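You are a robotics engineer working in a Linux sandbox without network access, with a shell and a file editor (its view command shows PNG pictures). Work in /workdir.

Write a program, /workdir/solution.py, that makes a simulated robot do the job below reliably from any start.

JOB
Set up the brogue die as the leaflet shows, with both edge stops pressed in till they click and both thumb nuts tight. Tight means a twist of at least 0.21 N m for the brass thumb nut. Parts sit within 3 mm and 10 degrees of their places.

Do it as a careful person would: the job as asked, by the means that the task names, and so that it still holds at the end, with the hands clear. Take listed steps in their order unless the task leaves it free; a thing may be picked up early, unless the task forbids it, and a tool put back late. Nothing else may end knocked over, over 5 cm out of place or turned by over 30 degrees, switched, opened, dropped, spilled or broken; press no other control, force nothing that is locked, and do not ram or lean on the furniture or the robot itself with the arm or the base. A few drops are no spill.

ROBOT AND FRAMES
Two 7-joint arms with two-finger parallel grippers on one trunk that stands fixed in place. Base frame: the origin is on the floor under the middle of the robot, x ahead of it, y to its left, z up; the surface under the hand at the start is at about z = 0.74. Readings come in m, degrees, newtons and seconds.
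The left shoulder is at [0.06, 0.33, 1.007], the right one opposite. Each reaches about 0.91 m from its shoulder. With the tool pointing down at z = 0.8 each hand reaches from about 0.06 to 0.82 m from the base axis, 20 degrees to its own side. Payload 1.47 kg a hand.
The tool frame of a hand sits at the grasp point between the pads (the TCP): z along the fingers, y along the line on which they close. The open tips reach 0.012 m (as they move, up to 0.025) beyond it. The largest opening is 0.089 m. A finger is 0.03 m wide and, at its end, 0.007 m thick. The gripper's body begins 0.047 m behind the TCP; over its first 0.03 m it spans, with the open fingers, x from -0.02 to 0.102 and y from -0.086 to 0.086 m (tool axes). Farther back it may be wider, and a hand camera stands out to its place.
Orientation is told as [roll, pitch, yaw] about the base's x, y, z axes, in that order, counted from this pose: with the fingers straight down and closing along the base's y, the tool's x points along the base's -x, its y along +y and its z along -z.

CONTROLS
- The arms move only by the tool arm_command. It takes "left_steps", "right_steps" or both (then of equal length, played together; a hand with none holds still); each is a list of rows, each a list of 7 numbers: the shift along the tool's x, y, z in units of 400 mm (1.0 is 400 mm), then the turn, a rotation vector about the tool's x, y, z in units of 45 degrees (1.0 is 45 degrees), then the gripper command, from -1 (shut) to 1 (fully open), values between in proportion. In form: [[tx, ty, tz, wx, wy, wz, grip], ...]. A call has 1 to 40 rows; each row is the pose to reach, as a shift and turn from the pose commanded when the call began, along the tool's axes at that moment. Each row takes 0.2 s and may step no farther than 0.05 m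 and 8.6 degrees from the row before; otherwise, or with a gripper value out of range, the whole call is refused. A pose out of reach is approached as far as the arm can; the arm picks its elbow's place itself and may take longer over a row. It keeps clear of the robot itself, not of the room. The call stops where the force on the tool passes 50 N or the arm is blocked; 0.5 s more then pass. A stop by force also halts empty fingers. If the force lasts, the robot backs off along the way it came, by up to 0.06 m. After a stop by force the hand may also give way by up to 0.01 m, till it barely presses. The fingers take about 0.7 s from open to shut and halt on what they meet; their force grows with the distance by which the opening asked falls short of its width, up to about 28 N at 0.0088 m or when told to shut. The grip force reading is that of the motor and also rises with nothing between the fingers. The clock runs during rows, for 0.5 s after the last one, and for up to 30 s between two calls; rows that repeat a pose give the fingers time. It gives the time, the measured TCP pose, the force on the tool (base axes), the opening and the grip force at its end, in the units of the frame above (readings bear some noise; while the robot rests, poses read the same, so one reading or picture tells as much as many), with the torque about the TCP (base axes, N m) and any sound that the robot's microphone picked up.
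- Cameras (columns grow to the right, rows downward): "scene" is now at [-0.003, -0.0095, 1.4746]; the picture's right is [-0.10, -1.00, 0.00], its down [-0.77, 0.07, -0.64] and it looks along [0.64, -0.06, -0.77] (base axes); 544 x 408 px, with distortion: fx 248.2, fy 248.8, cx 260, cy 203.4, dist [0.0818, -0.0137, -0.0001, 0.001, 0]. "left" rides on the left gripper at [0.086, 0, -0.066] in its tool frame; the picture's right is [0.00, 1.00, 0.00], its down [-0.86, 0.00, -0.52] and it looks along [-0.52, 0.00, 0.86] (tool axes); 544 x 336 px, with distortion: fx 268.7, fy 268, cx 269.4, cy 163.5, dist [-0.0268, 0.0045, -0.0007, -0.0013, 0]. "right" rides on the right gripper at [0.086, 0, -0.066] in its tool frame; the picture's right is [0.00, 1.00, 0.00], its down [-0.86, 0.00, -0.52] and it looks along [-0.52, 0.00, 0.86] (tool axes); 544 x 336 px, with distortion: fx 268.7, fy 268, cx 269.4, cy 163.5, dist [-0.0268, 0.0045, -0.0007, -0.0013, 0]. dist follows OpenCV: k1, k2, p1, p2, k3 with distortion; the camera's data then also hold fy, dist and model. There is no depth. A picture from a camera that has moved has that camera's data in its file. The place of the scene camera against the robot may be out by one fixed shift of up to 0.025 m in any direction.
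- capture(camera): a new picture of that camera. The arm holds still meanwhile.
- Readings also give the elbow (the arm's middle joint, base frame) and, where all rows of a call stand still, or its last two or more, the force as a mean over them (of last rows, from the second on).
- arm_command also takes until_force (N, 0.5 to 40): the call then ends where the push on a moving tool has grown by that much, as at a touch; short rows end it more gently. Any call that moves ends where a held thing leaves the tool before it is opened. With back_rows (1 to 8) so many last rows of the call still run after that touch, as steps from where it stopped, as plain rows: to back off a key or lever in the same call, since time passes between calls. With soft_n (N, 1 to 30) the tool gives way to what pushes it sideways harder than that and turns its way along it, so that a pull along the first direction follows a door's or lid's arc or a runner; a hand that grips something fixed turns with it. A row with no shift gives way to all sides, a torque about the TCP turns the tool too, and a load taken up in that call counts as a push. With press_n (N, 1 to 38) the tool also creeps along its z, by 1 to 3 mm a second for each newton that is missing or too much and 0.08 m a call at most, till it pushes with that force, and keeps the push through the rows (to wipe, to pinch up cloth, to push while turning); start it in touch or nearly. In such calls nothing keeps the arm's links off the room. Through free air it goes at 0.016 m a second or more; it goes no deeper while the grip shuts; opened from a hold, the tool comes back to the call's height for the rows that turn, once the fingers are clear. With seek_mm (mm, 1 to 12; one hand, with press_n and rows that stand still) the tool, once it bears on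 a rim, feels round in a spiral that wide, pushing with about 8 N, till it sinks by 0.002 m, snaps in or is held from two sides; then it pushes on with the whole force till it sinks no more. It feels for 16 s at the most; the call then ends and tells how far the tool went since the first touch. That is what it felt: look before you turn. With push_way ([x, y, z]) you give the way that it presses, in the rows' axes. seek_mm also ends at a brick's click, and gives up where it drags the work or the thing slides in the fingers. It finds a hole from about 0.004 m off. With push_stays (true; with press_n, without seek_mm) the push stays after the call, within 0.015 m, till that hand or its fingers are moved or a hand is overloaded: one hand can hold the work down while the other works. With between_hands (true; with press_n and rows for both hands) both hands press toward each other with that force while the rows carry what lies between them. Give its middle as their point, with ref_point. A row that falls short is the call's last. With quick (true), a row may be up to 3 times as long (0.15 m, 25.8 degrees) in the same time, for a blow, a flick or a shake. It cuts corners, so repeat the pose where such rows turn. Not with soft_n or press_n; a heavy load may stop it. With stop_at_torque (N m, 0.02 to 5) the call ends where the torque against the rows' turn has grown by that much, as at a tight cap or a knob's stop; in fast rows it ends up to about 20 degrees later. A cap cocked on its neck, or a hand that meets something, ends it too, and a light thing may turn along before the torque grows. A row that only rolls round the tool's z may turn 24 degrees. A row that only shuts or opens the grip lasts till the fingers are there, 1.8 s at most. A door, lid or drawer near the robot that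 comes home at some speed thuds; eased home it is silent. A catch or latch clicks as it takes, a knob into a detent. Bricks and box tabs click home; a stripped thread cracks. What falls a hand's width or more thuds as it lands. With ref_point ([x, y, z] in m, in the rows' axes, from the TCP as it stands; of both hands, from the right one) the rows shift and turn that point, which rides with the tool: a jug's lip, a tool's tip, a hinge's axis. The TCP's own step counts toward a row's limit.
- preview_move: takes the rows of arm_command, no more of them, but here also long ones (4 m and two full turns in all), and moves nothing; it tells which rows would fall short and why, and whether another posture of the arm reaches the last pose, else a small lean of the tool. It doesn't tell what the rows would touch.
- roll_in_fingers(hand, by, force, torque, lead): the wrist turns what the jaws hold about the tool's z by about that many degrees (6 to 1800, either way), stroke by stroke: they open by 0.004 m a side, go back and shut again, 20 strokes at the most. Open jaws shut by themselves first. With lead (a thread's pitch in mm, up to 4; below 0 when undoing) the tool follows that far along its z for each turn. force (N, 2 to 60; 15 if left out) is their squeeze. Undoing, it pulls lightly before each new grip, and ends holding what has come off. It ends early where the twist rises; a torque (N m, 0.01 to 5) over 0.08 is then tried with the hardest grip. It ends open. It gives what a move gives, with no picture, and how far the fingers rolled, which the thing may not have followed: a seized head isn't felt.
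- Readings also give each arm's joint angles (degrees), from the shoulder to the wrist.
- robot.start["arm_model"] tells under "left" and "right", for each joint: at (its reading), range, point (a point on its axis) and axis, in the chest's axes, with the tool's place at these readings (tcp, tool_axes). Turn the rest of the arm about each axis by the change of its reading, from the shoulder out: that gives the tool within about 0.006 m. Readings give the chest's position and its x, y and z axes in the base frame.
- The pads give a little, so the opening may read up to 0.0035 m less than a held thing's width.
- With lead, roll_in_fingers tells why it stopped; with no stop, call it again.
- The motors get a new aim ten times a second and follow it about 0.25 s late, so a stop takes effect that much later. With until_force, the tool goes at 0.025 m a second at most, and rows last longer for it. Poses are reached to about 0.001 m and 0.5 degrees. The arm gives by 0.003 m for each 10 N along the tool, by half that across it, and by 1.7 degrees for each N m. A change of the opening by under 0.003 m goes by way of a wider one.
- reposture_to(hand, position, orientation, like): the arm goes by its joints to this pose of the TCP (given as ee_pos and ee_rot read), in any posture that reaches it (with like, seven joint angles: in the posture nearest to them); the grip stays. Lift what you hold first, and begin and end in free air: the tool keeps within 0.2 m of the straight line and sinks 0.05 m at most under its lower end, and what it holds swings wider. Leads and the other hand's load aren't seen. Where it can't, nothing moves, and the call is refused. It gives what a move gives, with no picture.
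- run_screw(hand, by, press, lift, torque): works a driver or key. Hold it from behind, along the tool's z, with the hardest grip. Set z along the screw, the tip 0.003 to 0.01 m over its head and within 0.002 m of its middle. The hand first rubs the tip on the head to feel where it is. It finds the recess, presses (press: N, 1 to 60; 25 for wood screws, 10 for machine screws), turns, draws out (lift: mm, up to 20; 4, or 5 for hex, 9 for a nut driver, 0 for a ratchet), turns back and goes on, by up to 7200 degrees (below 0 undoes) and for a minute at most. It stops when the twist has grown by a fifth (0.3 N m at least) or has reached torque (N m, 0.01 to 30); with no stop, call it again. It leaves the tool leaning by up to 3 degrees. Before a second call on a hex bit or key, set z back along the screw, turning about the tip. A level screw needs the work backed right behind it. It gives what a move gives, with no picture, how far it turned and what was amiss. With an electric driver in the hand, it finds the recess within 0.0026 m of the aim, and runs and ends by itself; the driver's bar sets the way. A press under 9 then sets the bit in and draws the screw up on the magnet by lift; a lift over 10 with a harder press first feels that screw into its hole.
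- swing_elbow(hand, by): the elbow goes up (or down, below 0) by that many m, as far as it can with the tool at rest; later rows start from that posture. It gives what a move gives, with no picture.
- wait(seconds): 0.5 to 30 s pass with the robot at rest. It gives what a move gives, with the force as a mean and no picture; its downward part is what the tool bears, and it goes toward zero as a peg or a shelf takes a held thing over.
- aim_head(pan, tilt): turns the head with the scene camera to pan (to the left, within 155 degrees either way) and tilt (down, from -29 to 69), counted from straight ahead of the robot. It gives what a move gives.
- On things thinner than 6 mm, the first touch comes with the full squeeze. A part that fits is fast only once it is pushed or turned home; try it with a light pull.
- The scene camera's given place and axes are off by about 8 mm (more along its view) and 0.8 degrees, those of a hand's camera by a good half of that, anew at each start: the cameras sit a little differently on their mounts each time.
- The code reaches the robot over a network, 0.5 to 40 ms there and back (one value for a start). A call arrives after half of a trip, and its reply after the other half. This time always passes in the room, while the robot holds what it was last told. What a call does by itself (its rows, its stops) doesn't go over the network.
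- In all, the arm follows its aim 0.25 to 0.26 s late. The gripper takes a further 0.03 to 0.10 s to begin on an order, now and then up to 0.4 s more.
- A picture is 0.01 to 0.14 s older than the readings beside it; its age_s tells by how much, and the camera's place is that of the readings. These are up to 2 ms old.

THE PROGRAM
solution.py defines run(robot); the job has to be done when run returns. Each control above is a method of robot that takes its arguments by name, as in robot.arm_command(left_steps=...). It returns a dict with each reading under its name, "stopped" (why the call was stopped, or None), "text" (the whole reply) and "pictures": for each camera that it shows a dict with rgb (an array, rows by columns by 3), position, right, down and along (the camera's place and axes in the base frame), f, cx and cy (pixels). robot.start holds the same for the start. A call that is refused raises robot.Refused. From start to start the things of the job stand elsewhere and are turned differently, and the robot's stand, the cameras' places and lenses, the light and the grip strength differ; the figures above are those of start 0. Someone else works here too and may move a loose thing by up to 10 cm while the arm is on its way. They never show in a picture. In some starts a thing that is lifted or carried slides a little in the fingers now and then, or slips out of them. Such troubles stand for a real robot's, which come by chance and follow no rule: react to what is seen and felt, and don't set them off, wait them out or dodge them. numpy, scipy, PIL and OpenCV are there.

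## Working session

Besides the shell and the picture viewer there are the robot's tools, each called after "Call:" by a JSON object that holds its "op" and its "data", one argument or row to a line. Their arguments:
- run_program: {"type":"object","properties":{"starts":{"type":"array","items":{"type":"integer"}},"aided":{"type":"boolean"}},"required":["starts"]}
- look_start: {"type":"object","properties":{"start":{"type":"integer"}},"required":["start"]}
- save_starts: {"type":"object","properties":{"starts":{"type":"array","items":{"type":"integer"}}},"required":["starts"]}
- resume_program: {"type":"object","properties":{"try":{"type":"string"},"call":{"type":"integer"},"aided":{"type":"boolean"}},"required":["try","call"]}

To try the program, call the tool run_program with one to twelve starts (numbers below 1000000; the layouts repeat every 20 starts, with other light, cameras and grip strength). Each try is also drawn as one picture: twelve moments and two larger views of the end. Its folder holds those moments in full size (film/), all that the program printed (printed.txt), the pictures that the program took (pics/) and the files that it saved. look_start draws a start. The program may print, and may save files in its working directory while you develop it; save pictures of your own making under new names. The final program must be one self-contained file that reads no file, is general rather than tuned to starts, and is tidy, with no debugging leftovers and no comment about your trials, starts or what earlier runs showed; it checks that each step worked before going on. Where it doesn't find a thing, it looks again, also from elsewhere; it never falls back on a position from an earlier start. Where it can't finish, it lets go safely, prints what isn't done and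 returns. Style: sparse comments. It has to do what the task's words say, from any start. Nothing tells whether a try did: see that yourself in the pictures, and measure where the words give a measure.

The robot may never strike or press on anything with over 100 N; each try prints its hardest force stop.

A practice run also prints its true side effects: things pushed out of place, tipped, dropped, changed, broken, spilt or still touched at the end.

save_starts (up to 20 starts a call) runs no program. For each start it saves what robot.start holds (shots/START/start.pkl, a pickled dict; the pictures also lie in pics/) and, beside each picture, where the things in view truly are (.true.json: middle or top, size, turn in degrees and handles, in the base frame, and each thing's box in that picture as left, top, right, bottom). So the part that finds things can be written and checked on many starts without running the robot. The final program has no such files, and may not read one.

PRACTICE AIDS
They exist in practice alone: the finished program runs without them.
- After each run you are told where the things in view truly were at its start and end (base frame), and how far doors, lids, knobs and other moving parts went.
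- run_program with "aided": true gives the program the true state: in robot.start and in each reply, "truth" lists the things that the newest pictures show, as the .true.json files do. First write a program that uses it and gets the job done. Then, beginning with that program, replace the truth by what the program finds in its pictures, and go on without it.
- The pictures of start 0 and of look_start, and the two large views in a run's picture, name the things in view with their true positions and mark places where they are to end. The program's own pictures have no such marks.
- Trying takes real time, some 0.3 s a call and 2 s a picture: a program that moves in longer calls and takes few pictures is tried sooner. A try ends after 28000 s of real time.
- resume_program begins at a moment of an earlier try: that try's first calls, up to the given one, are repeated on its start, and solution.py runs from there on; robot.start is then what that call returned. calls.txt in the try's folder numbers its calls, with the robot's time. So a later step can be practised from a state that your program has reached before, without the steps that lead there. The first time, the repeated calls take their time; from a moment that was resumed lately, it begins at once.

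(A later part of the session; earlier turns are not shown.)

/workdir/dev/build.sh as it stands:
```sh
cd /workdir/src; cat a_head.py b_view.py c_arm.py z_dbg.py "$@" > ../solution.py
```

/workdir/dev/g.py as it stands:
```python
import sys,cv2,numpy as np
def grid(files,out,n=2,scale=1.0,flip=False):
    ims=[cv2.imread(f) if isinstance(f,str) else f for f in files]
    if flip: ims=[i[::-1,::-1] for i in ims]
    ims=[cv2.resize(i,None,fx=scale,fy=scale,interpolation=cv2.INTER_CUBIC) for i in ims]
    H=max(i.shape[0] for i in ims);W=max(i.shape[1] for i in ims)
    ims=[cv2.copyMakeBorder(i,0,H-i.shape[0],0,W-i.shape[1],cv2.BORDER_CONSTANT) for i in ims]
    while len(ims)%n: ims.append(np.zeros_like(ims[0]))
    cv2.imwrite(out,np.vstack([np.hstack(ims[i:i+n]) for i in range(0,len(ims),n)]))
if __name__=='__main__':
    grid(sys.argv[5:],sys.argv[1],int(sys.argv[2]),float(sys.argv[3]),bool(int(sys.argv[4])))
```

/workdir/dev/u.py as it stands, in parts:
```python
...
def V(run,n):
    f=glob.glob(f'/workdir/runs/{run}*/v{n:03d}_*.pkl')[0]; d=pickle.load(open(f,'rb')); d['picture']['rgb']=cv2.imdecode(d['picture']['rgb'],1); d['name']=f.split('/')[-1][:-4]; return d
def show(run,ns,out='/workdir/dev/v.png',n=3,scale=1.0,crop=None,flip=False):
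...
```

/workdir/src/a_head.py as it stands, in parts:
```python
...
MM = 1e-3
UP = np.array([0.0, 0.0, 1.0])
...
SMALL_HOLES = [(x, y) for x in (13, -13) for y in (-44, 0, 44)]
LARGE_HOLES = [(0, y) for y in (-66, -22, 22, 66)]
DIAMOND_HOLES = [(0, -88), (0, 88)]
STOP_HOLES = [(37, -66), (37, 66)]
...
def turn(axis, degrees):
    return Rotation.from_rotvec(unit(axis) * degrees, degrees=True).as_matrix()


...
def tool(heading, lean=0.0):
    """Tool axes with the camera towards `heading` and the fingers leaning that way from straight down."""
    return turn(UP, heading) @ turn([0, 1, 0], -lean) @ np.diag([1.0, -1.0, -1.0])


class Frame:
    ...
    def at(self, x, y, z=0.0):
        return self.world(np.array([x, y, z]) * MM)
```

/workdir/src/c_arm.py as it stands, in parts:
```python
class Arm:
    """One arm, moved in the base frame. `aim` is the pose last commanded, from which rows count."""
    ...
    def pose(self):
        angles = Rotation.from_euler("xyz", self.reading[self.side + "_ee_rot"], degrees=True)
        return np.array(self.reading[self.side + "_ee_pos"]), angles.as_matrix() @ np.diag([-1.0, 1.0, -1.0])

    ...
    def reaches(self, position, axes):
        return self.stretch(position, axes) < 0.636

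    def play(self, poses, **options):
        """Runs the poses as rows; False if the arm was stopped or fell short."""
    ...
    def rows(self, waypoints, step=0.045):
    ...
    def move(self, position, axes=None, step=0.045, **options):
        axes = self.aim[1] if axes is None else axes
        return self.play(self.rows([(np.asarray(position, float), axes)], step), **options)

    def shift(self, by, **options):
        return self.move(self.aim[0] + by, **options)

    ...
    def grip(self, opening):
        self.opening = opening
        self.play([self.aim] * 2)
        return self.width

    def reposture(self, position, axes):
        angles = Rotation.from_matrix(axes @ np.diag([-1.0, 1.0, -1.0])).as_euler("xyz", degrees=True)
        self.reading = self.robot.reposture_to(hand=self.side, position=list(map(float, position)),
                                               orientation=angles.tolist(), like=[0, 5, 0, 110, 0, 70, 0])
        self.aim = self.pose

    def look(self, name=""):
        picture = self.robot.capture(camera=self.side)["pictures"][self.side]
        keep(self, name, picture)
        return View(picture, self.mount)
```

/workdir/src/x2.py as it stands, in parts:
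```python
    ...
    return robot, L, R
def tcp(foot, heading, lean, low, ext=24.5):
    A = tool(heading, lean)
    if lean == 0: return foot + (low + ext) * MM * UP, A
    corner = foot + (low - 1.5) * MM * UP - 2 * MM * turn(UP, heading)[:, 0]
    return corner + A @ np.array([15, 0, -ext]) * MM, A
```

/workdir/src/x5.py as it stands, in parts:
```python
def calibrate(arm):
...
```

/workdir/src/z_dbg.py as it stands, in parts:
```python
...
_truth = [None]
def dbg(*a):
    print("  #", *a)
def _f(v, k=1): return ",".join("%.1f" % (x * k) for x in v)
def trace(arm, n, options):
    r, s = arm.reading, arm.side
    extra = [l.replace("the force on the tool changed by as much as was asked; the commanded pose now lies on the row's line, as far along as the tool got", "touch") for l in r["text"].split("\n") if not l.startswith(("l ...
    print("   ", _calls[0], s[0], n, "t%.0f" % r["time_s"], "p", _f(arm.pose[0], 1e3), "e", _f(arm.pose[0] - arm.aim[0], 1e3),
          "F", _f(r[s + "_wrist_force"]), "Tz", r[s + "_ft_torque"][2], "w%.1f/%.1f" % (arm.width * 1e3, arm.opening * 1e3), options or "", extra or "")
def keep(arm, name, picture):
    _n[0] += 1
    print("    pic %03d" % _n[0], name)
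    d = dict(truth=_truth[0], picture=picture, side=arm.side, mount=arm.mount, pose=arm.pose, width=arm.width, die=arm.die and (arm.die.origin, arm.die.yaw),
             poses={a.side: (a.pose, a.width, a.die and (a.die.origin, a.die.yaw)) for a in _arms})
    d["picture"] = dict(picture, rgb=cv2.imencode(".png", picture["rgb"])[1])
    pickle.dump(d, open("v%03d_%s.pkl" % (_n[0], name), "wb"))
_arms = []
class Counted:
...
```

Call:
{"op": "run_program", "data": {
  "starts": [4,8,10,18],
  "aided": true
}}

```text
start 4: the program ran to its end; ended at 55 s after 33 calls; force stops 0; side effects: none; picture: runs/010_start4/film.png
truly, at the start (base frame, m): large punch middle [0.59, 0.194, 0.778], turned -90.0 degrees; large punch middle [0.645, 0.15, 0.778], turned -90.0 degrees; large punch middle [0.7, 0.238, 0.778], turned -90.0 degrees; large punch middle [0.7, 0.106, 0.778], turned -90.0 degrees; small punch middle [0.59, 0.238, 0.778], turned -90.0 degrees; small punch middle [0.59, 0.15, 0.778], turned -90.0 degrees; small punch middle [0.645, 0.194, 0.778], turned -90.0 degrees; small punch middle [0.645, 0.106, 0.778], turned -90.0 degrees; small punch middle [0.7, 0.194, 0.778], turned -90.0 degrees; small punch middle [0.7, 0.15, 0.778], turned -90.0 degrees; diamond punch middle [0.59, 0.106, 0.778], turned -90.0 degrees; diamond punch middle [0.645, 0.238, 0.778], turned -90.0 degrees; blue stripper plate middle [0.565, -0.08, 0.768], turned -90.0 degrees; red rubber spring middle [0.788, -0.347, 0.768], turned 161.0 degrees; red rubber spring middle [0.576, -0.436, 0.768], turned 18.0 degrees; brass thumb nut middle [0.702, -0.464, 0.748], turned 51.0 degrees
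truly, at the end (base frame, m): large punch middle [0.59, 0.194, 0.778], turned -90.0 degrees; large punch middle [0.645, 0.15, 0.778], turned -90.0 degrees; large punch middle [0.7, 0.238, 0.778], turned -90.0 degrees; large punch middle [0.7, 0.106, 0.778], turned -90.0 degrees; small punch middle [0.59, 0.238, 0.778], turned -90.0 degrees; small punch middle [0.59, 0.15, 0.778], turned -90.0 degrees; small punch middle [0.645, 0.194, 0.778], turned -90.0 degrees; small punch middle [0.645, 0.106, 0.778], turned -90.0 degrees; small punch middle [0.7, 0.194, 0.778], turned -90.0 degrees; small punch middle [0.7, 0.15, 0.778], turned -90.0 degrees; diamond punch middle [0.59, 0.106, 0.778], turned -90.0 degrees; diamond punch middle [0.645, 0.238, 0.778], turned -90.0 degrees; blue stripper plate middle [0.565, -0.08, 0.768], turned -90.0 degrees; red rubber spring middle [0.788, -0.347, 0.768], turned 161.0 degrees; red rubber spring middle [0.576, -0.436, 0.768], turned 18.0 degrees; brass thumb nut middle [0.702, -0.464, 0.748], turned 51.0 degrees
t1 p 478.6,328.5,1050.8 e -1.4,-1.5,0.8 F -0.3,-0.1,0.5 Tz -0.03 w89.0/89.0  
    3 r 5 t6 p 482.6,-331.3,1050.9 e 2.6,-1.3,0.9 F -0.5,0.2,0.1 Tz -0.01 w89.0/89.0  
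    5 r 7 t13 p 502.5,-60.6,1001.8 e 2.5,-0.6,1.8 F -0.8,-0.1,0.4 Tz -0.01 w89.0/89.0  
    pic 001 survey
  # (array([ 0.68425143, -0.07939962,  0.776     ]), -0.23882425941235397) (array([ 0.56343851, -0.07930303,  0.772     ]), -0.32561719643618403)
    7 r 6 t17 p 654.2,-79.9,866.3 e -0.1,-0.6,0.3 F 0.6,-0.5,-0.8 Tz -0.05 w89.0/89.0  
    pic 002 cal
    9 r 9 t19 p 644.7,-88.6,862.9 e 0.5,0.6,1.9 F -0.3,0.0,-0.3 Tz -0.01 w89.0/89.0  
    pic 003 cal
    11 r 8 t21 p 574.4,-78.7,856.6 e 0.1,0.2,0.6 F -0.1,0.0,-0.5 Tz 0.01 w89.0/89.0  
    pic 004 cal
    13 r 12 t24 p 554.2,-108.9,862.3 e 0.1,-0.0,1.3 F 0.7,0.3,0.2 Tz 0.01 w89.0/89.0  
    pic 005 cal
    15 r 11 t27 p 575.0,-107.7,856.3 e 0.9,1.2,0.3 F 0.2,0.1,-0.4 Tz -0.02 w89.0/89.0  
    pic 006 cal
    17 r 10 t29 p 574.4,-118.1,861.9 e 0.3,0.8,0.9 F -0.6,-0.3,0.1 Tz -0.02 w89.0/89.0  
    pic 007 cal
  # mount [ 0.11 -0.34  2.98  0.28 -0.04 -0.11] [(array([684.8 , -78.94, 776.24]), 0.01), (array([564.93, -79.03, 772.42]), 0.02)] med 0.05 [(0, 0, 10), (0, 1, 14), (1, 0, 12), (2, 0, 11), (2, 1, 6), (3, 0, 7), (3, 1, 13), (4, 1, 14), (5, 0, 10), (5, 1, 13), (6, 0, 10), (6, 1, 14)] jit [[0.04, 0.08, -0.07], [-0.02, -0.24, -0.25], [0.01, -0.0, 0.08], [-0.06, -0.05, -0.12], [0.09, 0.3, 0.15], [-0.1, -0.11, 0.01], [0.04, 0.04, 0.2]]
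    19 r 8 t38 p 575.4,-119.1,941.7 e 1.3,-0.2,0.7 F 0.2,-1.3,-0.1 Tz 0.01 w89.0/89.0  
    20 r 8 t40 p 450.8,-329.3,999.8 e 0.8,0.7,-0.2 F -0.2,-0.1,0.4 Tz 0.0 w89.0/89.0  
    21 r 7 t42 p 626.8,-79.9,1028.4 e 2.0,-0.9,2.2 F 0.6,-0.5,-0.2 Tz 0.02 w89.0/89.0  
    pic 008 scan
    23 r 6 t44 p 626.9,-330.1,1026.7 e 2.1,-1.1,0.5 F -1.0,-0.8,0.6 Tz 0.0 w89.0/89.0  
    pic 009 scan
    25 r 3 t46 p 513.7,-329.2,1026.2 e -1.1,-0.2,-0.0 F -0.2,-1.1,0.3 Tz 0.0 w89.0/89.0  
    pic 010 scan
    27 r 7 t48 p 788.2,-345.3,939.4 e 0.2,1.7,1.4 F 1.1,-0.8,0.3 Tz -0.01 w89.0/89.0  
    pic 011 near
    29 r 6 t50 p 576.2,-438.5,941.6 e 0.2,-2.5,3.6 F 0.4,-0.2,0.5 Tz 0.02 w89.0/89.0  
    pic 012 near
    31 r 3 t53 p 700.3,-463.2,920.2 e -1.7,0.8,2.2 F 0.0,-1.4,-0.1 Tz 0.04 w89.0/89.0  
    pic 013 near
    33 r 7 t55 p 449.3,-328.5,1002.2 e -0.7,1.5,2.2 F -1.1,0.5,-0.1 Tz 0.01 w89.0/89.0  
red rubber spring [ 103. -268.   -8.] 0 161.0
red rubber spring [-109. -357.   -8.] 0 18.0
brass thumb nut [  17. -385.  -28.] 3 51.0

start 8: the program ran to its end; ended at 55 s after 33 calls; force stops 0; side effects: none; picture: runs/010_start8/film.png
truly, at the start (base frame, m): large punch middle [0.59, 0.194, 0.778], turned -90.0 degrees; large punch middle [0.645, 0.15, 0.778], turned -90.0 degrees; large punch middle [0.7, 0.238, 0.778], turned -90.0 degrees; large punch middle [0.7, 0.106, 0.778], turned -90.0 degrees; small punch middle [0.59, 0.238, 0.778], turned -90.0 degrees; small punch middle [0.59, 0.15, 0.778], turned -90.0 degrees; small punch middle [0.645, 0.194, 0.778], turned -90.0 degrees; small punch middle [0.645, 0.106, 0.778], turned -90.0 degrees; small punch middle [0.7, 0.194, 0.778], turned -90.0 degrees; small punch middle [0.7, 0.15, 0.778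], turned -90.0 degrees; diamond punch middle [0.59, 0.106, 0.778], turned -90.0 degrees; diamond punch middle [0.645, 0.238, 0.778], turned -90.0 degrees; blue stripper plate middle [0.565, -0.08, 0.768], turned -90.0 degrees; red rubber spring middle [0.764, -0.079, 0.768], turned -113.0 degrees; red rubber spring middle [0.608, -0.265, 0.768], turned 94.0 degrees; brass thumb nut middle [0.526, -0.311, 0.762], turned 41.0 degrees
truly, at the end (base frame, m): large punch middle [0.59, 0.194, 0.778], turned -90.0 degrees; large punch middle [0.645, 0.15, 0.778], turned -90.0 degrees; large punch middle [0.7, 0.238, 0.778], turned -90.0 degrees; large punch middle [0.7, 0.106, 0.778], turned -90.0 degrees; small punch middle [0.59, 0.238, 0.778], turned -90.0 degrees; small punch middle [0.59, 0.15, 0.778], turned -90.0 degrees; small punch middle [0.645, 0.194, 0.778], turned -90.0 degrees; small punch middle [0.645, 0.106, 0.778], turned -90.0 degrees; small punch middle [0.7, 0.194, 0.778], turned -90.0 degrees; small punch middle [0.7, 0.15, 0.778], turned -90.0 degrees; diamond punch middle [0.59, 0.106, 0.778], turned -90.0 degrees; diamond punch middle [0.645, 0.238, 0.778], turned -90.0 degrees; blue stripper plate middle [0.565, -0.08, 0.768], turned -90.0 degrees; red rubber spring middle [0.764, -0.079, 0.768], turned -113.0 degrees; red rubber spring middle [0.608, -0.265, 0.768], turned 94.0 degrees; brass thumb nut middle [0.526, -0.311, 0.762], turned 41.0 degrees
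    1 l 3 t1 p 480.1,331.1,1053.8 e 0.1,1.1,3.8 F -0.1,0.2,0.1 Tz 0.03 w88.5/89.0  
    3 r 4 t6 p 478.1,-329.1,1049.9 e -1.9,0.9,-0.1 F 0.7,0.4,0.6 Tz 0.01 w88.9/89.0  
    5 r 7 t13 p 500.4,-63.3,1002.8 e 0.4,-3.3,2.8 F -0.5,0.0,0.3 Tz -0.01 w88.9/89.0  
    pic 001 survey
  # (array([ 0.68304941, -0.08634644,  0.776     ]), 0.3345352005458011) (array([ 0.56374033, -0.08660033,  0.772     ]), 0.15754317559080278)
    7 r 6 t16 p 652.0,-87.9,867.4 e -1.0,-1.4,1.4 F -0.5,-0.6,0.1 Tz 0.02 w88.9/89.0  
    pic 002 cal
    9 r 9 t19 p 643.0,-96.2,862.4 e -0.1,0.4,1.4 F 0.6,0.8,-0.4 Tz 0.0 w88.9/89.0  
    pic 003 cal
    11 r 8 t21 p 572.9,-86.7,856.8 e -0.2,0.3,0.8 F -0.1,-0.2,0.7 Tz -0.03 w88.9/89.0  
    pic 004 cal
    13 r 11 t24 p 554.2,-116.7,862.8 e 1.0,0.4,1.8 F 0.2,-0.1,0.8 Tz -0.02 w88.9/89.0  
    pic 005 cal
    15 r 11 t26 p 573.5,-115.9,857.5 e 0.3,1.1,1.5 F 0.2,-0.1,0.0 Tz -0.02 w88.9/89.0  
    pic 006 cal
    17 r 10 t29 p 573.7,-126.2,863.0 e 0.4,0.8,2.0 F 0.1,0.1,0.4 Tz 0.02 w88.9/89.0  
    pic 007 cal
  # mount [-5.76 -1.25 -3.55 -0.15 -0.17  0.12] [(array([684.29, -80.45, 777.23]), 0.03), (array([564.4 , -80.53, 773.18]), 0.02)] med 0.04 [(0, 0, 7), (0, 1, 14), (1, 0, 12), (2, 0, 11), (2, 1, 8), (3, 0, 7), (3, 1, 13), (4, 1, 14), (5, 0, 11), (5, 1, 13), (6, 0, 10), (6, 1, 14)] jit [[0.15, 0.32, 0.04], [0.17, -0.05, -0.29], [-0.2, -0.06, -0.07], [0.07, -0.01, 0.1], [-0.0, -0.08, 0.27], [-0.08, -0.08, -0.07], [-0.12, 0.0, 0.02]]
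    19 r 8 t38 p 573.1,-127.5,942.2 e -0.2,-0.5,1.2 F -0.4,0.0,-0.7 Tz -0.02 w88.9/89.0  
    20 r 8 t40 p 451.9,-330.0,1000.7 e 1.9,0.0,0.7 F 0.5,-0.7,0.2 Tz 0.02 w88.9/89.0  
    21 r 7 t43 p 624.8,-81.1,1030.9 e 0.5,-0.6,3.7 F 0.1,-0.5,0.6 Tz 0.04 w88.9/89.0  
    pic 008 scan
    23 r 6 t45 p 625.7,-331.2,1026.3 e 1.3,-0.7,-0.9 F 0.0,1.2,-0.2 Tz -0.05 w88.9/89.0  
    pic 009 scan
    25 r 3 t46 p 513.8,-330.7,1027.5 e -0.6,-0.2,0.3 F 0.5,0.0,-0.5 Tz -0.01 w88.9/89.0  
    pic 010 scan
    27 r 9 t49 p 766.1,-76.7,940.0 e 2.1,2.3,2.0 F 0.2,-0.1,0.0 Tz 0.0 w88.9/89.0  
    pic 011 near
    29 r 6 t51 p 610.4,-261.1,939.2 e 2.4,3.9,1.2 F -0.2,0.0,-0.6 Tz -0.02 w88.9/89.0  
    pic 012 near
    31 r 3 t53 p 526.0,-309.7,933.3 e 0.0,1.3,1.3 F 0.0,-0.4,0.0 Tz 0.01 w88.9/89.0  
    pic 013 near
    33 r 5 t55 p 450.3,-329.4,1000.0 e 0.3,0.6,0.0 F -0.2,0.4,-0.1 Tz -0.03 w88.9/89.0  
red rubber spring [80.  1. -9.] 0 -113.0
red rubber spring [ -76. -185.   -9.] 0 94.0
brass thumb nut [-158. -230.  -15.] 0 41.0

start 10: the program ran to its end; ended at 57 s after 33 calls; force stops 0; side effects: none; picture: runs/010_start10/film.png
truly, at the start (base frame, m): large punch middle [0.54, 0.244, 0.778], turned -90.0 degrees; large punch middle [0.595, 0.2, 0.778], turned -90.0 degrees; large punch middle [0.65, 0.288, 0.778], turned -90.0 degrees; large punch middle [0.65, 0.156, 0.778], turned -90.0 degrees; small punch middle [0.54, 0.288, 0.778], turned -90.0 degrees; small punch middle [0.54, 0.2, 0.778], turned -90.0 degrees; small punch middle [0.595, 0.244, 0.778], turned -90.0 degrees; small punch middle [0.595, 0.156, 0.778], turned -90.0 degrees; small punch middle [0.65, 0.244, 0.778], turned -90.0 degrees; small punch middle [0.65, 0.2, 0.778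], turned -90.0 degrees; diamond punch middle [0.54, 0.156, 0.778], turned -90.0 degrees; diamond punch middle [0.595, 0.288, 0.778], turned -90.0 degrees; blue stripper plate middle [0.515, -0.03, 0.768], turned -90.0 degrees; red rubber spring middle [0.439, -0.023, 0.75], turned -91.0 degrees; red rubber spring middle [0.796, -0.267, 0.75], turned -85.0 degrees; brass thumb nut middle [0.522, -0.205, 0.762], turned 69.0 degrees
truly, at the end (base frame, m): large punch middle [0.54, 0.244, 0.778], turned -90.0 degrees; large punch middle [0.595, 0.2, 0.778], turned -90.0 degrees; large punch middle [0.65, 0.288, 0.778], turned -90.0 degrees; large punch middle [0.65, 0.156, 0.778], turned -90.0 degrees; small punch middle [0.54, 0.288, 0.778], turned -90.0 degrees; small punch middle [0.54, 0.2, 0.778], turned -90.0 degrees; small punch middle [0.595, 0.244, 0.778], turned -90.0 degrees; small punch middle [0.595, 0.156, 0.778], turned -90.0 degrees; small punch middle [0.65, 0.244, 0.778], turned -90.0 degrees; small punch middle [0.65, 0.2, 0.778], turned -90.0 degrees; diamond punch middle [0.54, 0.156, 0.778], turned -90.0 degrees; diamond punch middle [0.595, 0.288, 0.778], turned -90.0 degrees; blue stripper plate middle [0.515, -0.03, 0.768], turned -90.0 degrees; red rubber spring middle [0.439, -0.023, 0.75], turned -91.0 degrees; red rubber spring middle [0.796, -0.267, 0.75], turned -85.0 degrees; brass thumb nut middle [0.522, -0.205, 0.762], turned 69.0 degrees
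l 3 t1 p 483.0,332.7,1048.9 e 3.0,2.7,-1.1 F 0.0,0.0,0.8 Tz -0.03 w88.7/89.0  
    3 r 6 t6 p 481.5,-330.4,1052.1 e 1.5,-0.4,2.1 F -0.8,0.5,-0.4 Tz 0.0 w88.9/89.0  
    5 r 7 t13 p 500.2,-59.7,999.9 e 0.2,0.3,-0.1 F 0.1,0.3,-0.2 Tz -0.02 w88.9/89.0  
    pic 001 survey
  # (array([ 0.6296406, -0.0316807,  0.776    ]), 0.28649970824734794) (array([ 0.5114449 , -0.03218462,  0.772     ]), 0.09409727715210181)
    7 r 5 t16 p 602.5,-32.4,866.5 e 2.9,-0.6,0.5 F 0.9,0.0,-0.1 Tz 0.01 w88.9/89.0  
    pic 002 cal
    9 r 9 t19 p 590.8,-43.3,861.9 e 1.1,-1.4,0.9 F 0.6,-0.1,1.3 Tz 0.01 w88.9/89.0  
    pic 003 cal
    11 r 8 t21 p 520.8,-34.3,855.4 e 1.2,-2.1,-0.6 F 1.0,1.0,-1.1 Tz -0.03 w88.9/89.0  
    pic 004 cal
    13 r 12 t24 p 500.1,-63.8,860.6 e 0.3,-1.5,-0.4 F 0.3,1.4,-0.6 Tz -0.02 w88.9/89.0  
    pic 005 cal
    15 r 11 t26 p 521.7,-62.2,855.5 e 1.9,0.0,-0.5 F 0.1,-0.1,-0.2 Tz 0.01 w88.9/89.0  
    pic 006 cal
    17 r 10 t29 p 521.6,-71.5,861.0 e 1.8,0.7,0.0 F 0.2,-1.0,0.2 Tz -0.04 w88.9/89.0  
    pic 007 cal
  # mount [-0.73 -3.3  -6.23  0.05 -0.1   0.18] [(array([635.02, -30.6 , 776.85]), 0.04), (array([515.18, -30.74, 772.82]), 0.05)] med 0.046 [(0, 0, 12), (0, 1, 14), (1, 0, 12), (2, 0, 11), (2, 1, 8), (3, 0, 7), (3, 1, 13), (4, 1, 14), (5, 0, 10), (5, 1, 13), (6, 0, 10), (6, 1, 14)] jit [[0.09, 0.27, 0.07], [0.05, -0.12, -0.21], [0.11, -0.02, -0.07], [-0.03, -0.08, -0.04], [-0.03, 0.06, 0.2], [-0.11, -0.0, -0.09], [-0.09, -0.08, 0.15]]
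    19 r 7 t39 p 521.0,-71.7,939.6 e 1.2,0.5,-1.4 F -0.2,0.7,0.2 Tz -0.03 w88.9/89.0  
    20 r 8 t41 p 450.4,-327.4,1001.1 e 0.4,2.6,1.1 F 0.5,0.0,-0.4 Tz -0.01 w88.9/89.0  
    21 r 8 t43 p 575.1,-31.0,1027.3 e 0.1,-0.4,0.5 F -0.8,-0.2,0.0 Tz 0.0 w88.9/89.0  
    pic 008 scan
    23 r 6 t45 p 574.1,-277.5,1027.5 e -1.1,3.1,0.7 F 0.2,0.9,0.4 Tz -0.05 w88.9/89.0  
    pic 009 scan
    25 r 3 t46 p 466.4,-280.8,1030.3 e 1.2,-0.1,3.5 F 0.8,-0.3,0.9 Tz 0.01 w88.9/89.0  
    pic 010 scan
    27 r 7 t49 p 441.2,-26.7,917.9 e 2.2,-3.7,-2.1 F 0.2,-0.5,0.5 Tz 0.02 w88.9/89.0  
    pic 011 near
    29 r 10 t52 p 796.7,-271.6,919.3 e 0.7,-4.6,-0.7 F 0.1,0.8,0.2 Tz -0.02 w88.9/89.0  
    pic 012 near
    31 r 7 t54 p 521.8,-204.6,931.2 e -0.2,0.4,-0.8 F 0.6,-0.2,-0.2 Tz -0.04 w88.9/89.0  
    pic 013 near
    33 r 5 t57 p 451.0,-329.7,998.9 e 1.0,0.3,-1.1 F 1.0,-0.4,-0.5 Tz 0.01 w88.9/89.0  
red rubber spring [-196.    8.  -27.] 90 -91.0
red rubber spring [ 161. -237.  -27.] 90 -85.0
brass thumb nut [-113. -174.  -15.] 0 69.0

start 18: the program ran to its end; ended at 56 s after 33 calls; force stops 0; side effects: none; picture: runs/010_start18/film.png
truly, at the start (base frame, m): large punch middle [0.59, 0.144, 0.778], turned -90.0 degrees; large punch middle [0.645, 0.1, 0.778], turned -90.0 degrees; large punch middle [0.7, 0.188, 0.778], turned -90.0 degrees; large punch middle [0.7, 0.056, 0.778], turned -90.0 degrees; small punch middle [0.59, 0.188, 0.778], turned -90.0 degrees; small punch middle [0.59, 0.1, 0.778], turned -90.0 degrees; small punch middle [0.645, 0.144, 0.778], turned -90.0 degrees; small punch middle [0.645, 0.056, 0.778], turned -90.0 degrees; small punch middle [0.7, 0.144, 0.778], turned -90.0 degrees; small punch middle [0.7, 0.1, 0.778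], turned -90.0 degrees; diamond punch middle [0.59, 0.056, 0.778], turned -90.0 degrees; diamond punch middle [0.645, 0.188, 0.778], turned -90.0 degrees; blue stripper plate middle [0.565, -0.13, 0.768], turned -90.0 degrees; red rubber spring middle [0.764, -0.378, 0.768], turned 118.0 degrees; red rubber spring middle [0.801, -0.182, 0.768], turned 105.0 degrees; brass thumb nut middle [0.53, -0.356, 0.762], turned -107.0 degrees
truly, at the end (base frame, m): large punch middle [0.59, 0.144, 0.778], turned -90.0 degrees; large punch middle [0.645, 0.1, 0.778], turned -90.0 degrees; large punch middle [0.7, 0.188, 0.778], turned -90.0 degrees; large punch middle [0.7, 0.056, 0.778], turned -90.0 degrees; small punch middle [0.59, 0.188, 0.778], turned -90.0 degrees; small punch middle [0.59, 0.1, 0.778], turned -90.0 degrees; small punch middle [0.645, 0.144, 0.778], turned -90.0 degrees; small punch middle [0.645, 0.056, 0.778], turned -90.0 degrees; small punch middle [0.7, 0.144, 0.778], turned -90.0 degrees; small punch middle [0.7, 0.1, 0.778], turned -90.0 degrees; diamond punch middle [0.59, 0.056, 0.778], turned -90.0 degrees; diamond punch middle [0.645, 0.188, 0.778], turned -90.0 degrees; blue stripper plate middle [0.565, -0.13, 0.768], turned -90.0 degrees; red rubber spring middle [0.764, -0.378, 0.768], turned 118.0 degrees; red rubber spring middle [0.801, -0.182, 0.768], turned 105.0 degrees; brass thumb nut middle [0.53, -0.356, 0.762], turned -107.0 degrees
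480.8,329.2,1050.9 e 0.8,-0.8,0.9 F 0.1,0.0,0.1 Tz 0.01 w88.9/89.0  
    3 r 4 t7 p 480.4,-329.6,1051.7 e 0.4,0.4,1.7 F 0.1,0.7,0.1 Tz -0.03 w88.9/89.0  
    5 r 7 t14 p 500.8,-59.4,998.6 e 0.8,0.6,-1.4 F -0.1,0.6,0.7 Tz 0.02 w88.9/89.0  
    pic 001 survey
  # (array([ 0.69340218, -0.12800243,  0.776     ]), 0.2903689422023774) (array([ 0.57106183, -0.12804641,  0.772     ]), 0.25260971554061484)
    7 r 6 t17 p 665.0,-125.4,866.7 e 1.6,2.8,0.7 F 0.3,-0.1,1.1 Tz 0.02 w88.9/89.0  
    pic 002 cal
    9 r 8 t19 p 654.3,-137.4,860.8 e 0.8,0.8,-0.2 F 1.1,-0.2,0.5 Tz 0.0 w88.9/89.0  
    pic 003 cal
    11 r 8 t22 p 583.2,-127.3,855.4 e -0.2,1.3,-0.6 F 1.0,0.7,-0.8 Tz 0.0 w88.9/89.0  
    pic 004 cal
    13 r 12 t25 p 563.1,-158.9,860.5 e -0.5,-0.2,-0.5 F -1.2,0.2,0.0 Tz 0.01 w88.9/89.0  
    pic 005 cal
    15 r 11 t28 p 583.3,-157.1,855.9 e -0.3,1.5,-0.1 F 0.3,0.7,0.1 Tz 0.02 w88.9/89.0  
    pic 006 cal
    17 r 10 t30 p 583.9,-168.0,859.9 e 0.3,0.6,-1.1 F -0.4,0.7,0.4 Tz -0.03 w88.9/89.0  
    pic 007 cal
  # mount [ 3.85  3.39  5.83  0.01 -0.14  0.23] [(array([ 686.19, -130.07,  776.88]), -0.13), (array([ 566.25, -129.81,  772.73]), -0.14)] med 0.049 [(0, 0, 7), (0, 1, 14), (1, 0, 12), (2, 0, 11), (2, 1, 4), (3, 0, 7), (3, 1, 13), (4, 1, 14), (5, 0, 10), (5, 1, 13), (6, 0, 11), (6, 1, 12)] jit [[0.22, -0.3, -0.01], [-0.07, 0.26, -0.17], [-0.01, 0.06, -0.19], [-0.02, 0.25, 0.18], [-0.16, -0.16, 0.29], [-0.03, -0.0, -0.26], [0.09, -0.1, 0.18]]
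    19 r 8 t40 p 583.8,-168.1,941.4 e 0.2,0.5,0.4 F 0.8,-0.2,0.3 Tz 0.0 w88.9/89.0  
    20 r 8 t42 p 448.4,-331.3,999.3 e -1.6,-1.3,-0.7 F 0.8,0.2,-0.8 Tz -0.01 w88.9/89.0  
    21 r 6 t44 p 622.9,-128.1,1026.4 e -3.3,1.8,-0.5 F -0.4,0.2,-0.2 Tz -0.01 w88.9/89.0  
    pic 008 scan
    23 r 6 t46 p 625.1,-379.9,1025.9 e -0.5,0.0,-1.0 F 0.0,0.4,-0.4 Tz -0.05 w88.9/89.0  
    pic 009 scan
    25 r 3 t47 p 517.4,-378.2,1024.1 e 1.8,1.5,-2.8 F -0.4,0.2,0.3 Tz -0.05 w88.9/89.0  
    pic 010 scan
    27 r 6 t49 p 766.5,-378.5,936.5 e 2.5,-0.5,-1.5 F 0.5,0.1,0.4 Tz -0.02 w88.9/89.0  
    pic 011 near
    29 r 5 t51 p 800.9,-184.9,937.9 e -0.1,-2.9,-0.1 F 0.4,-0.4,0.5 Tz 0.03 w88.9/89.0  
    pic 012 near
    31 r 8 t54 p 532.9,-360.1,930.6 e 2.9,-4.1,-1.4 F 0.6,0.1,-0.3 Tz 0.0 w88.9/89.0  
    pic 013 near
    33 r 5 t56 p 450.9,-327.9,999.4 e 0.9,2.1,-0.6 F -0.4,-0.4,-0.7 Tz 0.0 w88.9/89.0  
red rubber spring [  78. -248.   -9.] 0 118.0
red rubber spring [115. -52.  -9.] 0 105.0
brass thumb nut [-156. -226.  -15.] 0 -107.0
```

```bash
ls -ld --time-style=full-iso /workdir/runs/01*
```

```text
drwxr-xr-x 4 agent agent 4096 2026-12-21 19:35:43.953538549 +0000 /workdir/runs/010_start10
drwxr-xr-x 4 agent agent 4096 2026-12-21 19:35:38.969538378 +0000 /workdir/runs/010_start18
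drwxr-xr-x 4 agent agent 4096 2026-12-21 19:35:43.273538526 +0000 /workdir/runs/010_start4
drwxr-xr-x 4 agent agent 4096 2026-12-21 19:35:42.777538509 +0000 /workdir/runs/010_start8
```

```bash
cd /workdir/dev; cat >> u.py <<'EOF'

def shows(items,out='/workdir/dev/v.png',n=3,scale=1.0,crop=None):
    ims=[]
    for run,k in items:
        d=V(run,k); im=d['picture']['rgb'][...,::-1]
        if crop: im=im[crop[1]:crop[3],crop[0]:crop[2]]
        im=cv2.resize(im,None,fx=scale,fy=scale,interpolation=cv2.INTER_CUBIC); cv2.putText(im,run+' '+d['name'],(3,14),0,.5,(0,255,255)); ims.append(im)
    grid(ims,out,n)
EOF
sed -i "s#runs/{run}\*/v#runs/{run if '_' in run else run+'*'}/v#" u.py
python3 -c "
from u import *
shows([('010_start%d'%s,k) for s in (4,8,10,18) for k in (8,9,10)],n=3)
"
```

```text
(no output)
```

View /workdir/dev/v.png

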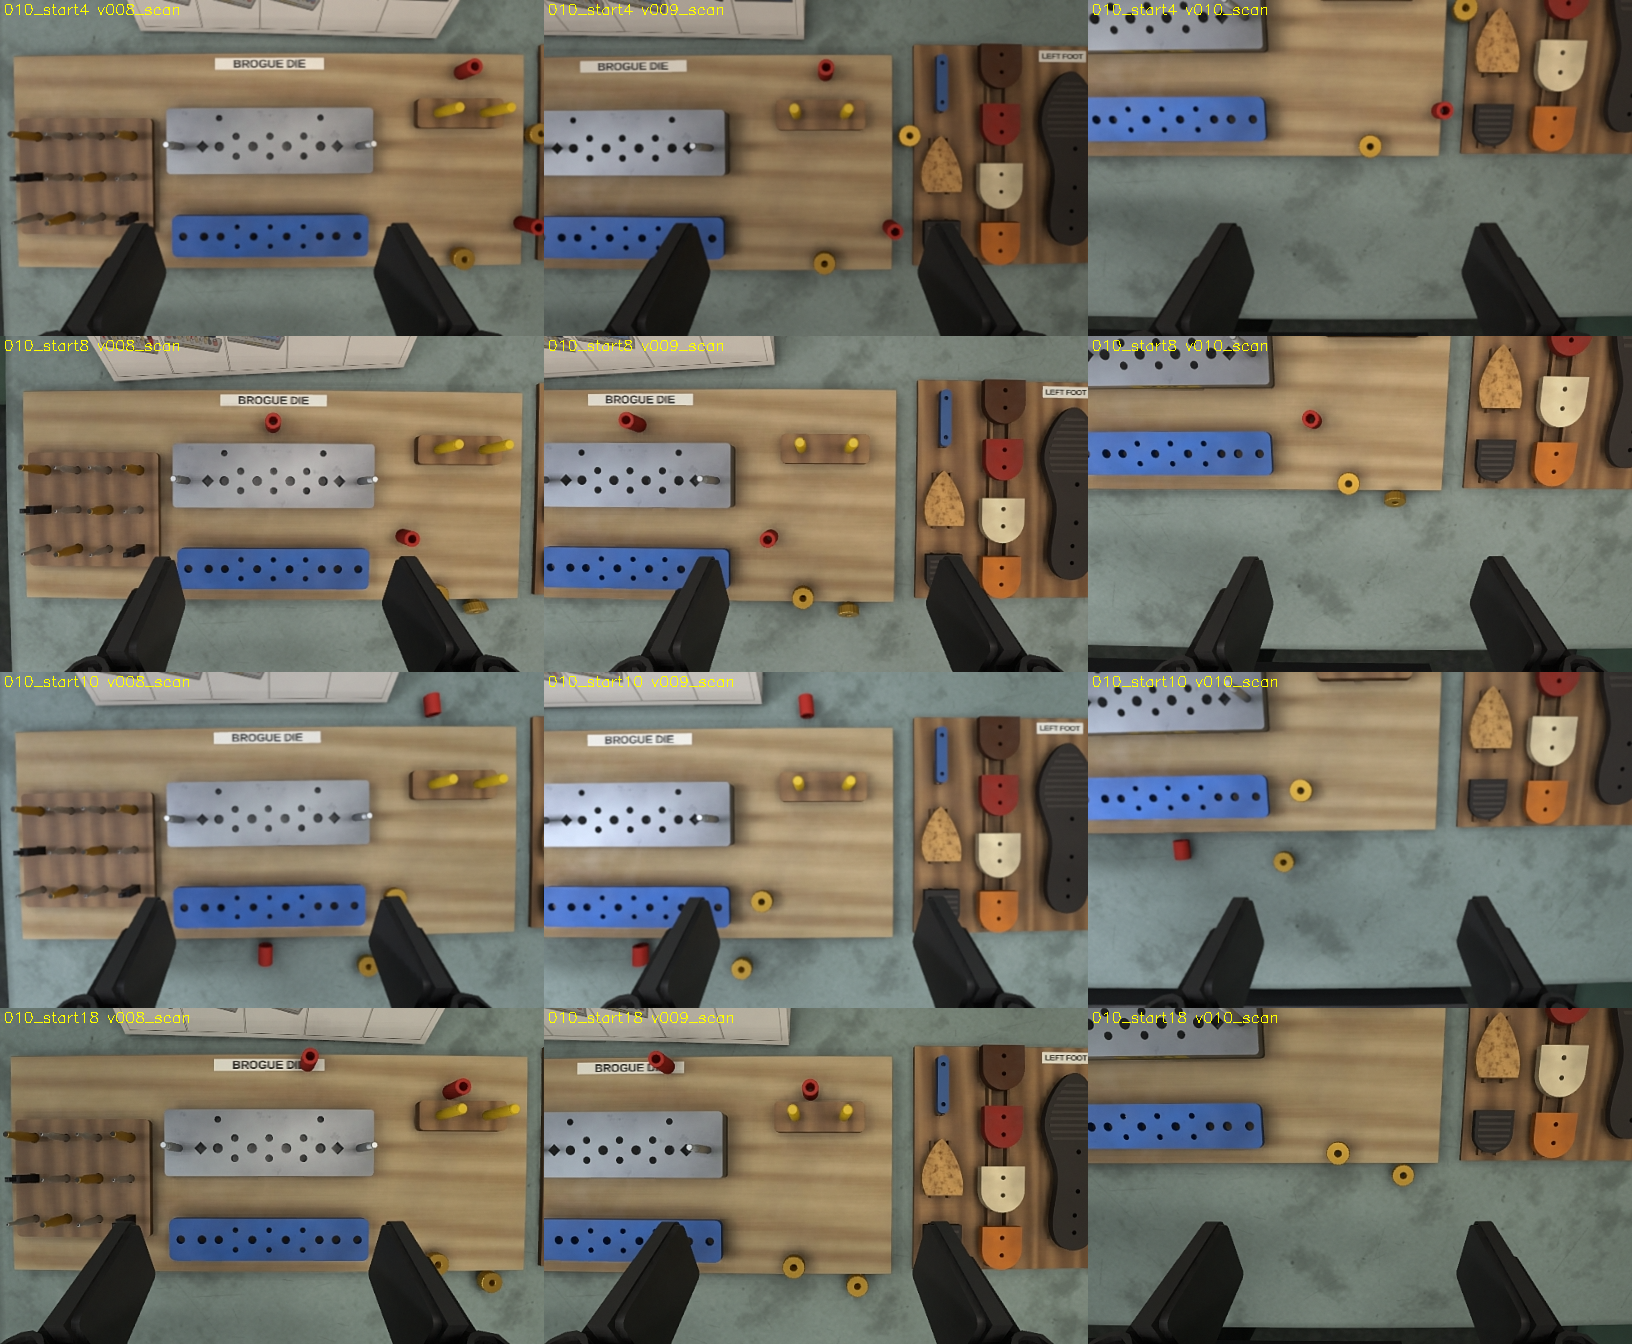

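```bash
cd /workdir/src; python3 - <<'EOF'
s=open('z_dbg.py').read()
s=s.replace('''def dbg(*a):
    print("  #", *a)''','''_log = open("log.txt", "w", buffering=1)
def lprint(*a): print(*a, file=_log)
def dbg(*a):
    lprint("  #", *a)''')
s=s.replace('print("   ", _calls','lprint("   ", _calls').replace('print("    pic','lprint("    pic')
open('z_dbg.py','w').write(s)
s=open('x5.py').read()
open('x6.py','w').write(s[:s.index("def run")]+'''
def tcp(foot, heading, lean, low, ext=24.5):
    A = tool(heading, lean)
    if lean == 0: return foot + (low + ext) * MM * UP, A
    corner = foot + (low - 1.5) * MM * UP - 2 * MM * turn(UP, heading)[:, 0]
    return corner + A @ np.array([15, 0, -ext]) * MM, A
def near(arm, at):
    t = min(_truth[0] or [], key=lambda t: np.linalg.norm(np.array(t["centre"]) - at), default=None)
    if t: lprint("      truth", t["name"], _f(np.array(t["centre"]) - at, 1e3), "tilt", t.get("tilt"), "yaw", t.get("yaw"))
def run(robot):
    robot = Counted(robot)
    L, R = Arm(robot, "left"), Arm(robot, "right"); _arms.extend([L, R])
    for a in (L, R):
        a.move([0.48, a.sign * 0.33, 1.05])
        a.reposture([0.45, a.sign * 0.33, 1.03], tool(0))
    calibrate(R)
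    D = R.die
    for x, y, lean in ((-60, 0, 30), (-60, -250, 30), (-170, -250, 20)):
        R.move(D.at(x, y, 250), tool(0, lean))
        R.look("scan")
    R.move([0.45, -0.33, 1.0], tool(0))
    calibrate(L)
    D = L.die
    L.move(D.at(-130, 250, 120), tool(0, 30)); L.look("rack")
    rack = dict(s=[(-95, 230), (-40, 186), (-95, 318), (-40, 274), (15, 230), (15, 274)], l=[(-95, 274), (-40, 230), (15, 186), (15, 318)], d=[(-95, 186), (-40, 318)])
    jobs = [("s", rack["s"][i], SMALL_HOLES[i]) for i in range(6)] + [("l", rack["l"][i], LARGE_HOLES[i]) for i in range(4)] + [("d", rack["d"][i], DIAMOND_HOLES[i]) for i in range(2)]
    for kind, src, dst in jobs:
        low = 39.5 if kind == "d" else 24
        dia = dict(s=8.5, l=11.5, d=5.5)[kind]
        h = D.yaw + (-45 if kind == "d" else 0)
        lean = next((l for l in (30, 35, 40, 45) if L.reaches(*tcp(D.at(*dst, -10), h, l, low))), 45)
        lprint("PUNCH", kind, src, dst, lean)
        p, A = tcp(D.at(*src, -22), D.yaw, lean, low)
        L.opening = (dia + 10) * MM
        L.play(L.rows([(p + 60 * MM * UP, A)]) + [(p + 45 * MM * UP, A), (p + 35 * MM * UP, A), (p + 30 * MM * UP, A)])
        L.move(p, step=5 * MM, until_force=8)
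        L.grip(0)
        L.look("grasp")
        hold = L.pose[1].T @ (D.at(*src, -22 + 24.5) - L.pose[0])
        near(L, L.pose[0] + L.pose[1] @ hold)
        L.move(p + 80 * MM * UP, step=0.02)
        q, A = tcp(D.at(*dst, 0), h, lean, low)
        L.play(L.rows([(q + 58 * MM * UP, A)]) + [(q + z * MM * UP, A) for z in (58, 40, 25, 15, 10, 8)])
        L.look("hover")
        near(L, L.pose[0] + L.pose[1] @ hold)
        ok = L.move(q - 9 * MM * UP, step=3 * MM, until_force=8)
        if L.pose[0][2] > q[2] - 5 * MM and L.width > 3 * MM:
            L.look("miss")
            L.play([L.aim] * 2, press_n=8, seek_mm=4, push_way=(L.aim[1].T @ -UP).tolist())
            L.look("sought")
            near(L, L.pose[0] + L.pose[1] @ hold)
        L.grip((dia + 3.5) * MM)
        L.move(q + 55 * MM * UP, A, step=0.015)
        L.look("done")
        near(L, D.at(*dst, 10))
    L.move(D.at(-130, 50, 100), tool(0, 40)); L.look("check")
    L.move([0.45, 0.33, 1.0], tool(0))
    D = R.die
    for src, dst in (((45, -228), STOP_HOLES[1]), ((45, -292), STOP_HOLES[0])):
        lean = next((l for l in (25, 30, 35, 40, 45) if R.reaches(*tcp(D.at(*dst, -10), 0, l, 36))), 45)
        lprint("STOP", dst, lean)
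        p, A = tcp(D.at(*src, -22), 0, lean, 36)
        R.opening = 26 * MM
        R.play(R.rows([(p + 75 * MM * UP, A)]) + [(p + z * MM * UP, A) for z in (50, 35, 30)])
        R.move(p, step=5 * MM, until_force=8)
        R.grip(0)
        R.look("grasp")
        hold = R.pose[1].T @ (D.at(*src, -22 + 27) - R.pose[0])
        R.play([(p + z * MM * UP, A) for z in (5, 12, 25, 50, 80)])
        q, A = tcp(D.at(*dst, 0), 0, lean, 36)
        R.play(R.rows([(q + 58 * MM * UP, A)]) + [(q + z * MM * UP, A) for z in (58, 40, 25, 15, 10, 8)])
        R.look("hover")
        near(R, R.pose[0] + R.pose[1] @ hold)
        R.move(q - 9 * MM * UP, step=3 * MM, until_force=8)
        if R.pose[0][2] > q[2] - 5 * MM and R.width > 3 * MM:
            R.look("miss")
            R.play([R.aim] * 2, press_n=8, seek_mm=4, push_way=(R.aim[1].T @ -UP).tolist())
        R.shift(-9 * MM * UP, step=3 * MM, until_force=20)
        R.grip(20 * MM)
        R.move(q + 55 * MM * UP, A, step=0.02)
        R.look("done")
        near(R, D.at(*dst, 15))
    R.move([0.45, -0.33, 1.0], tool(0))
''')
EOF
sh ../dev/build.sh x6.py
```

```text
(no output)
```

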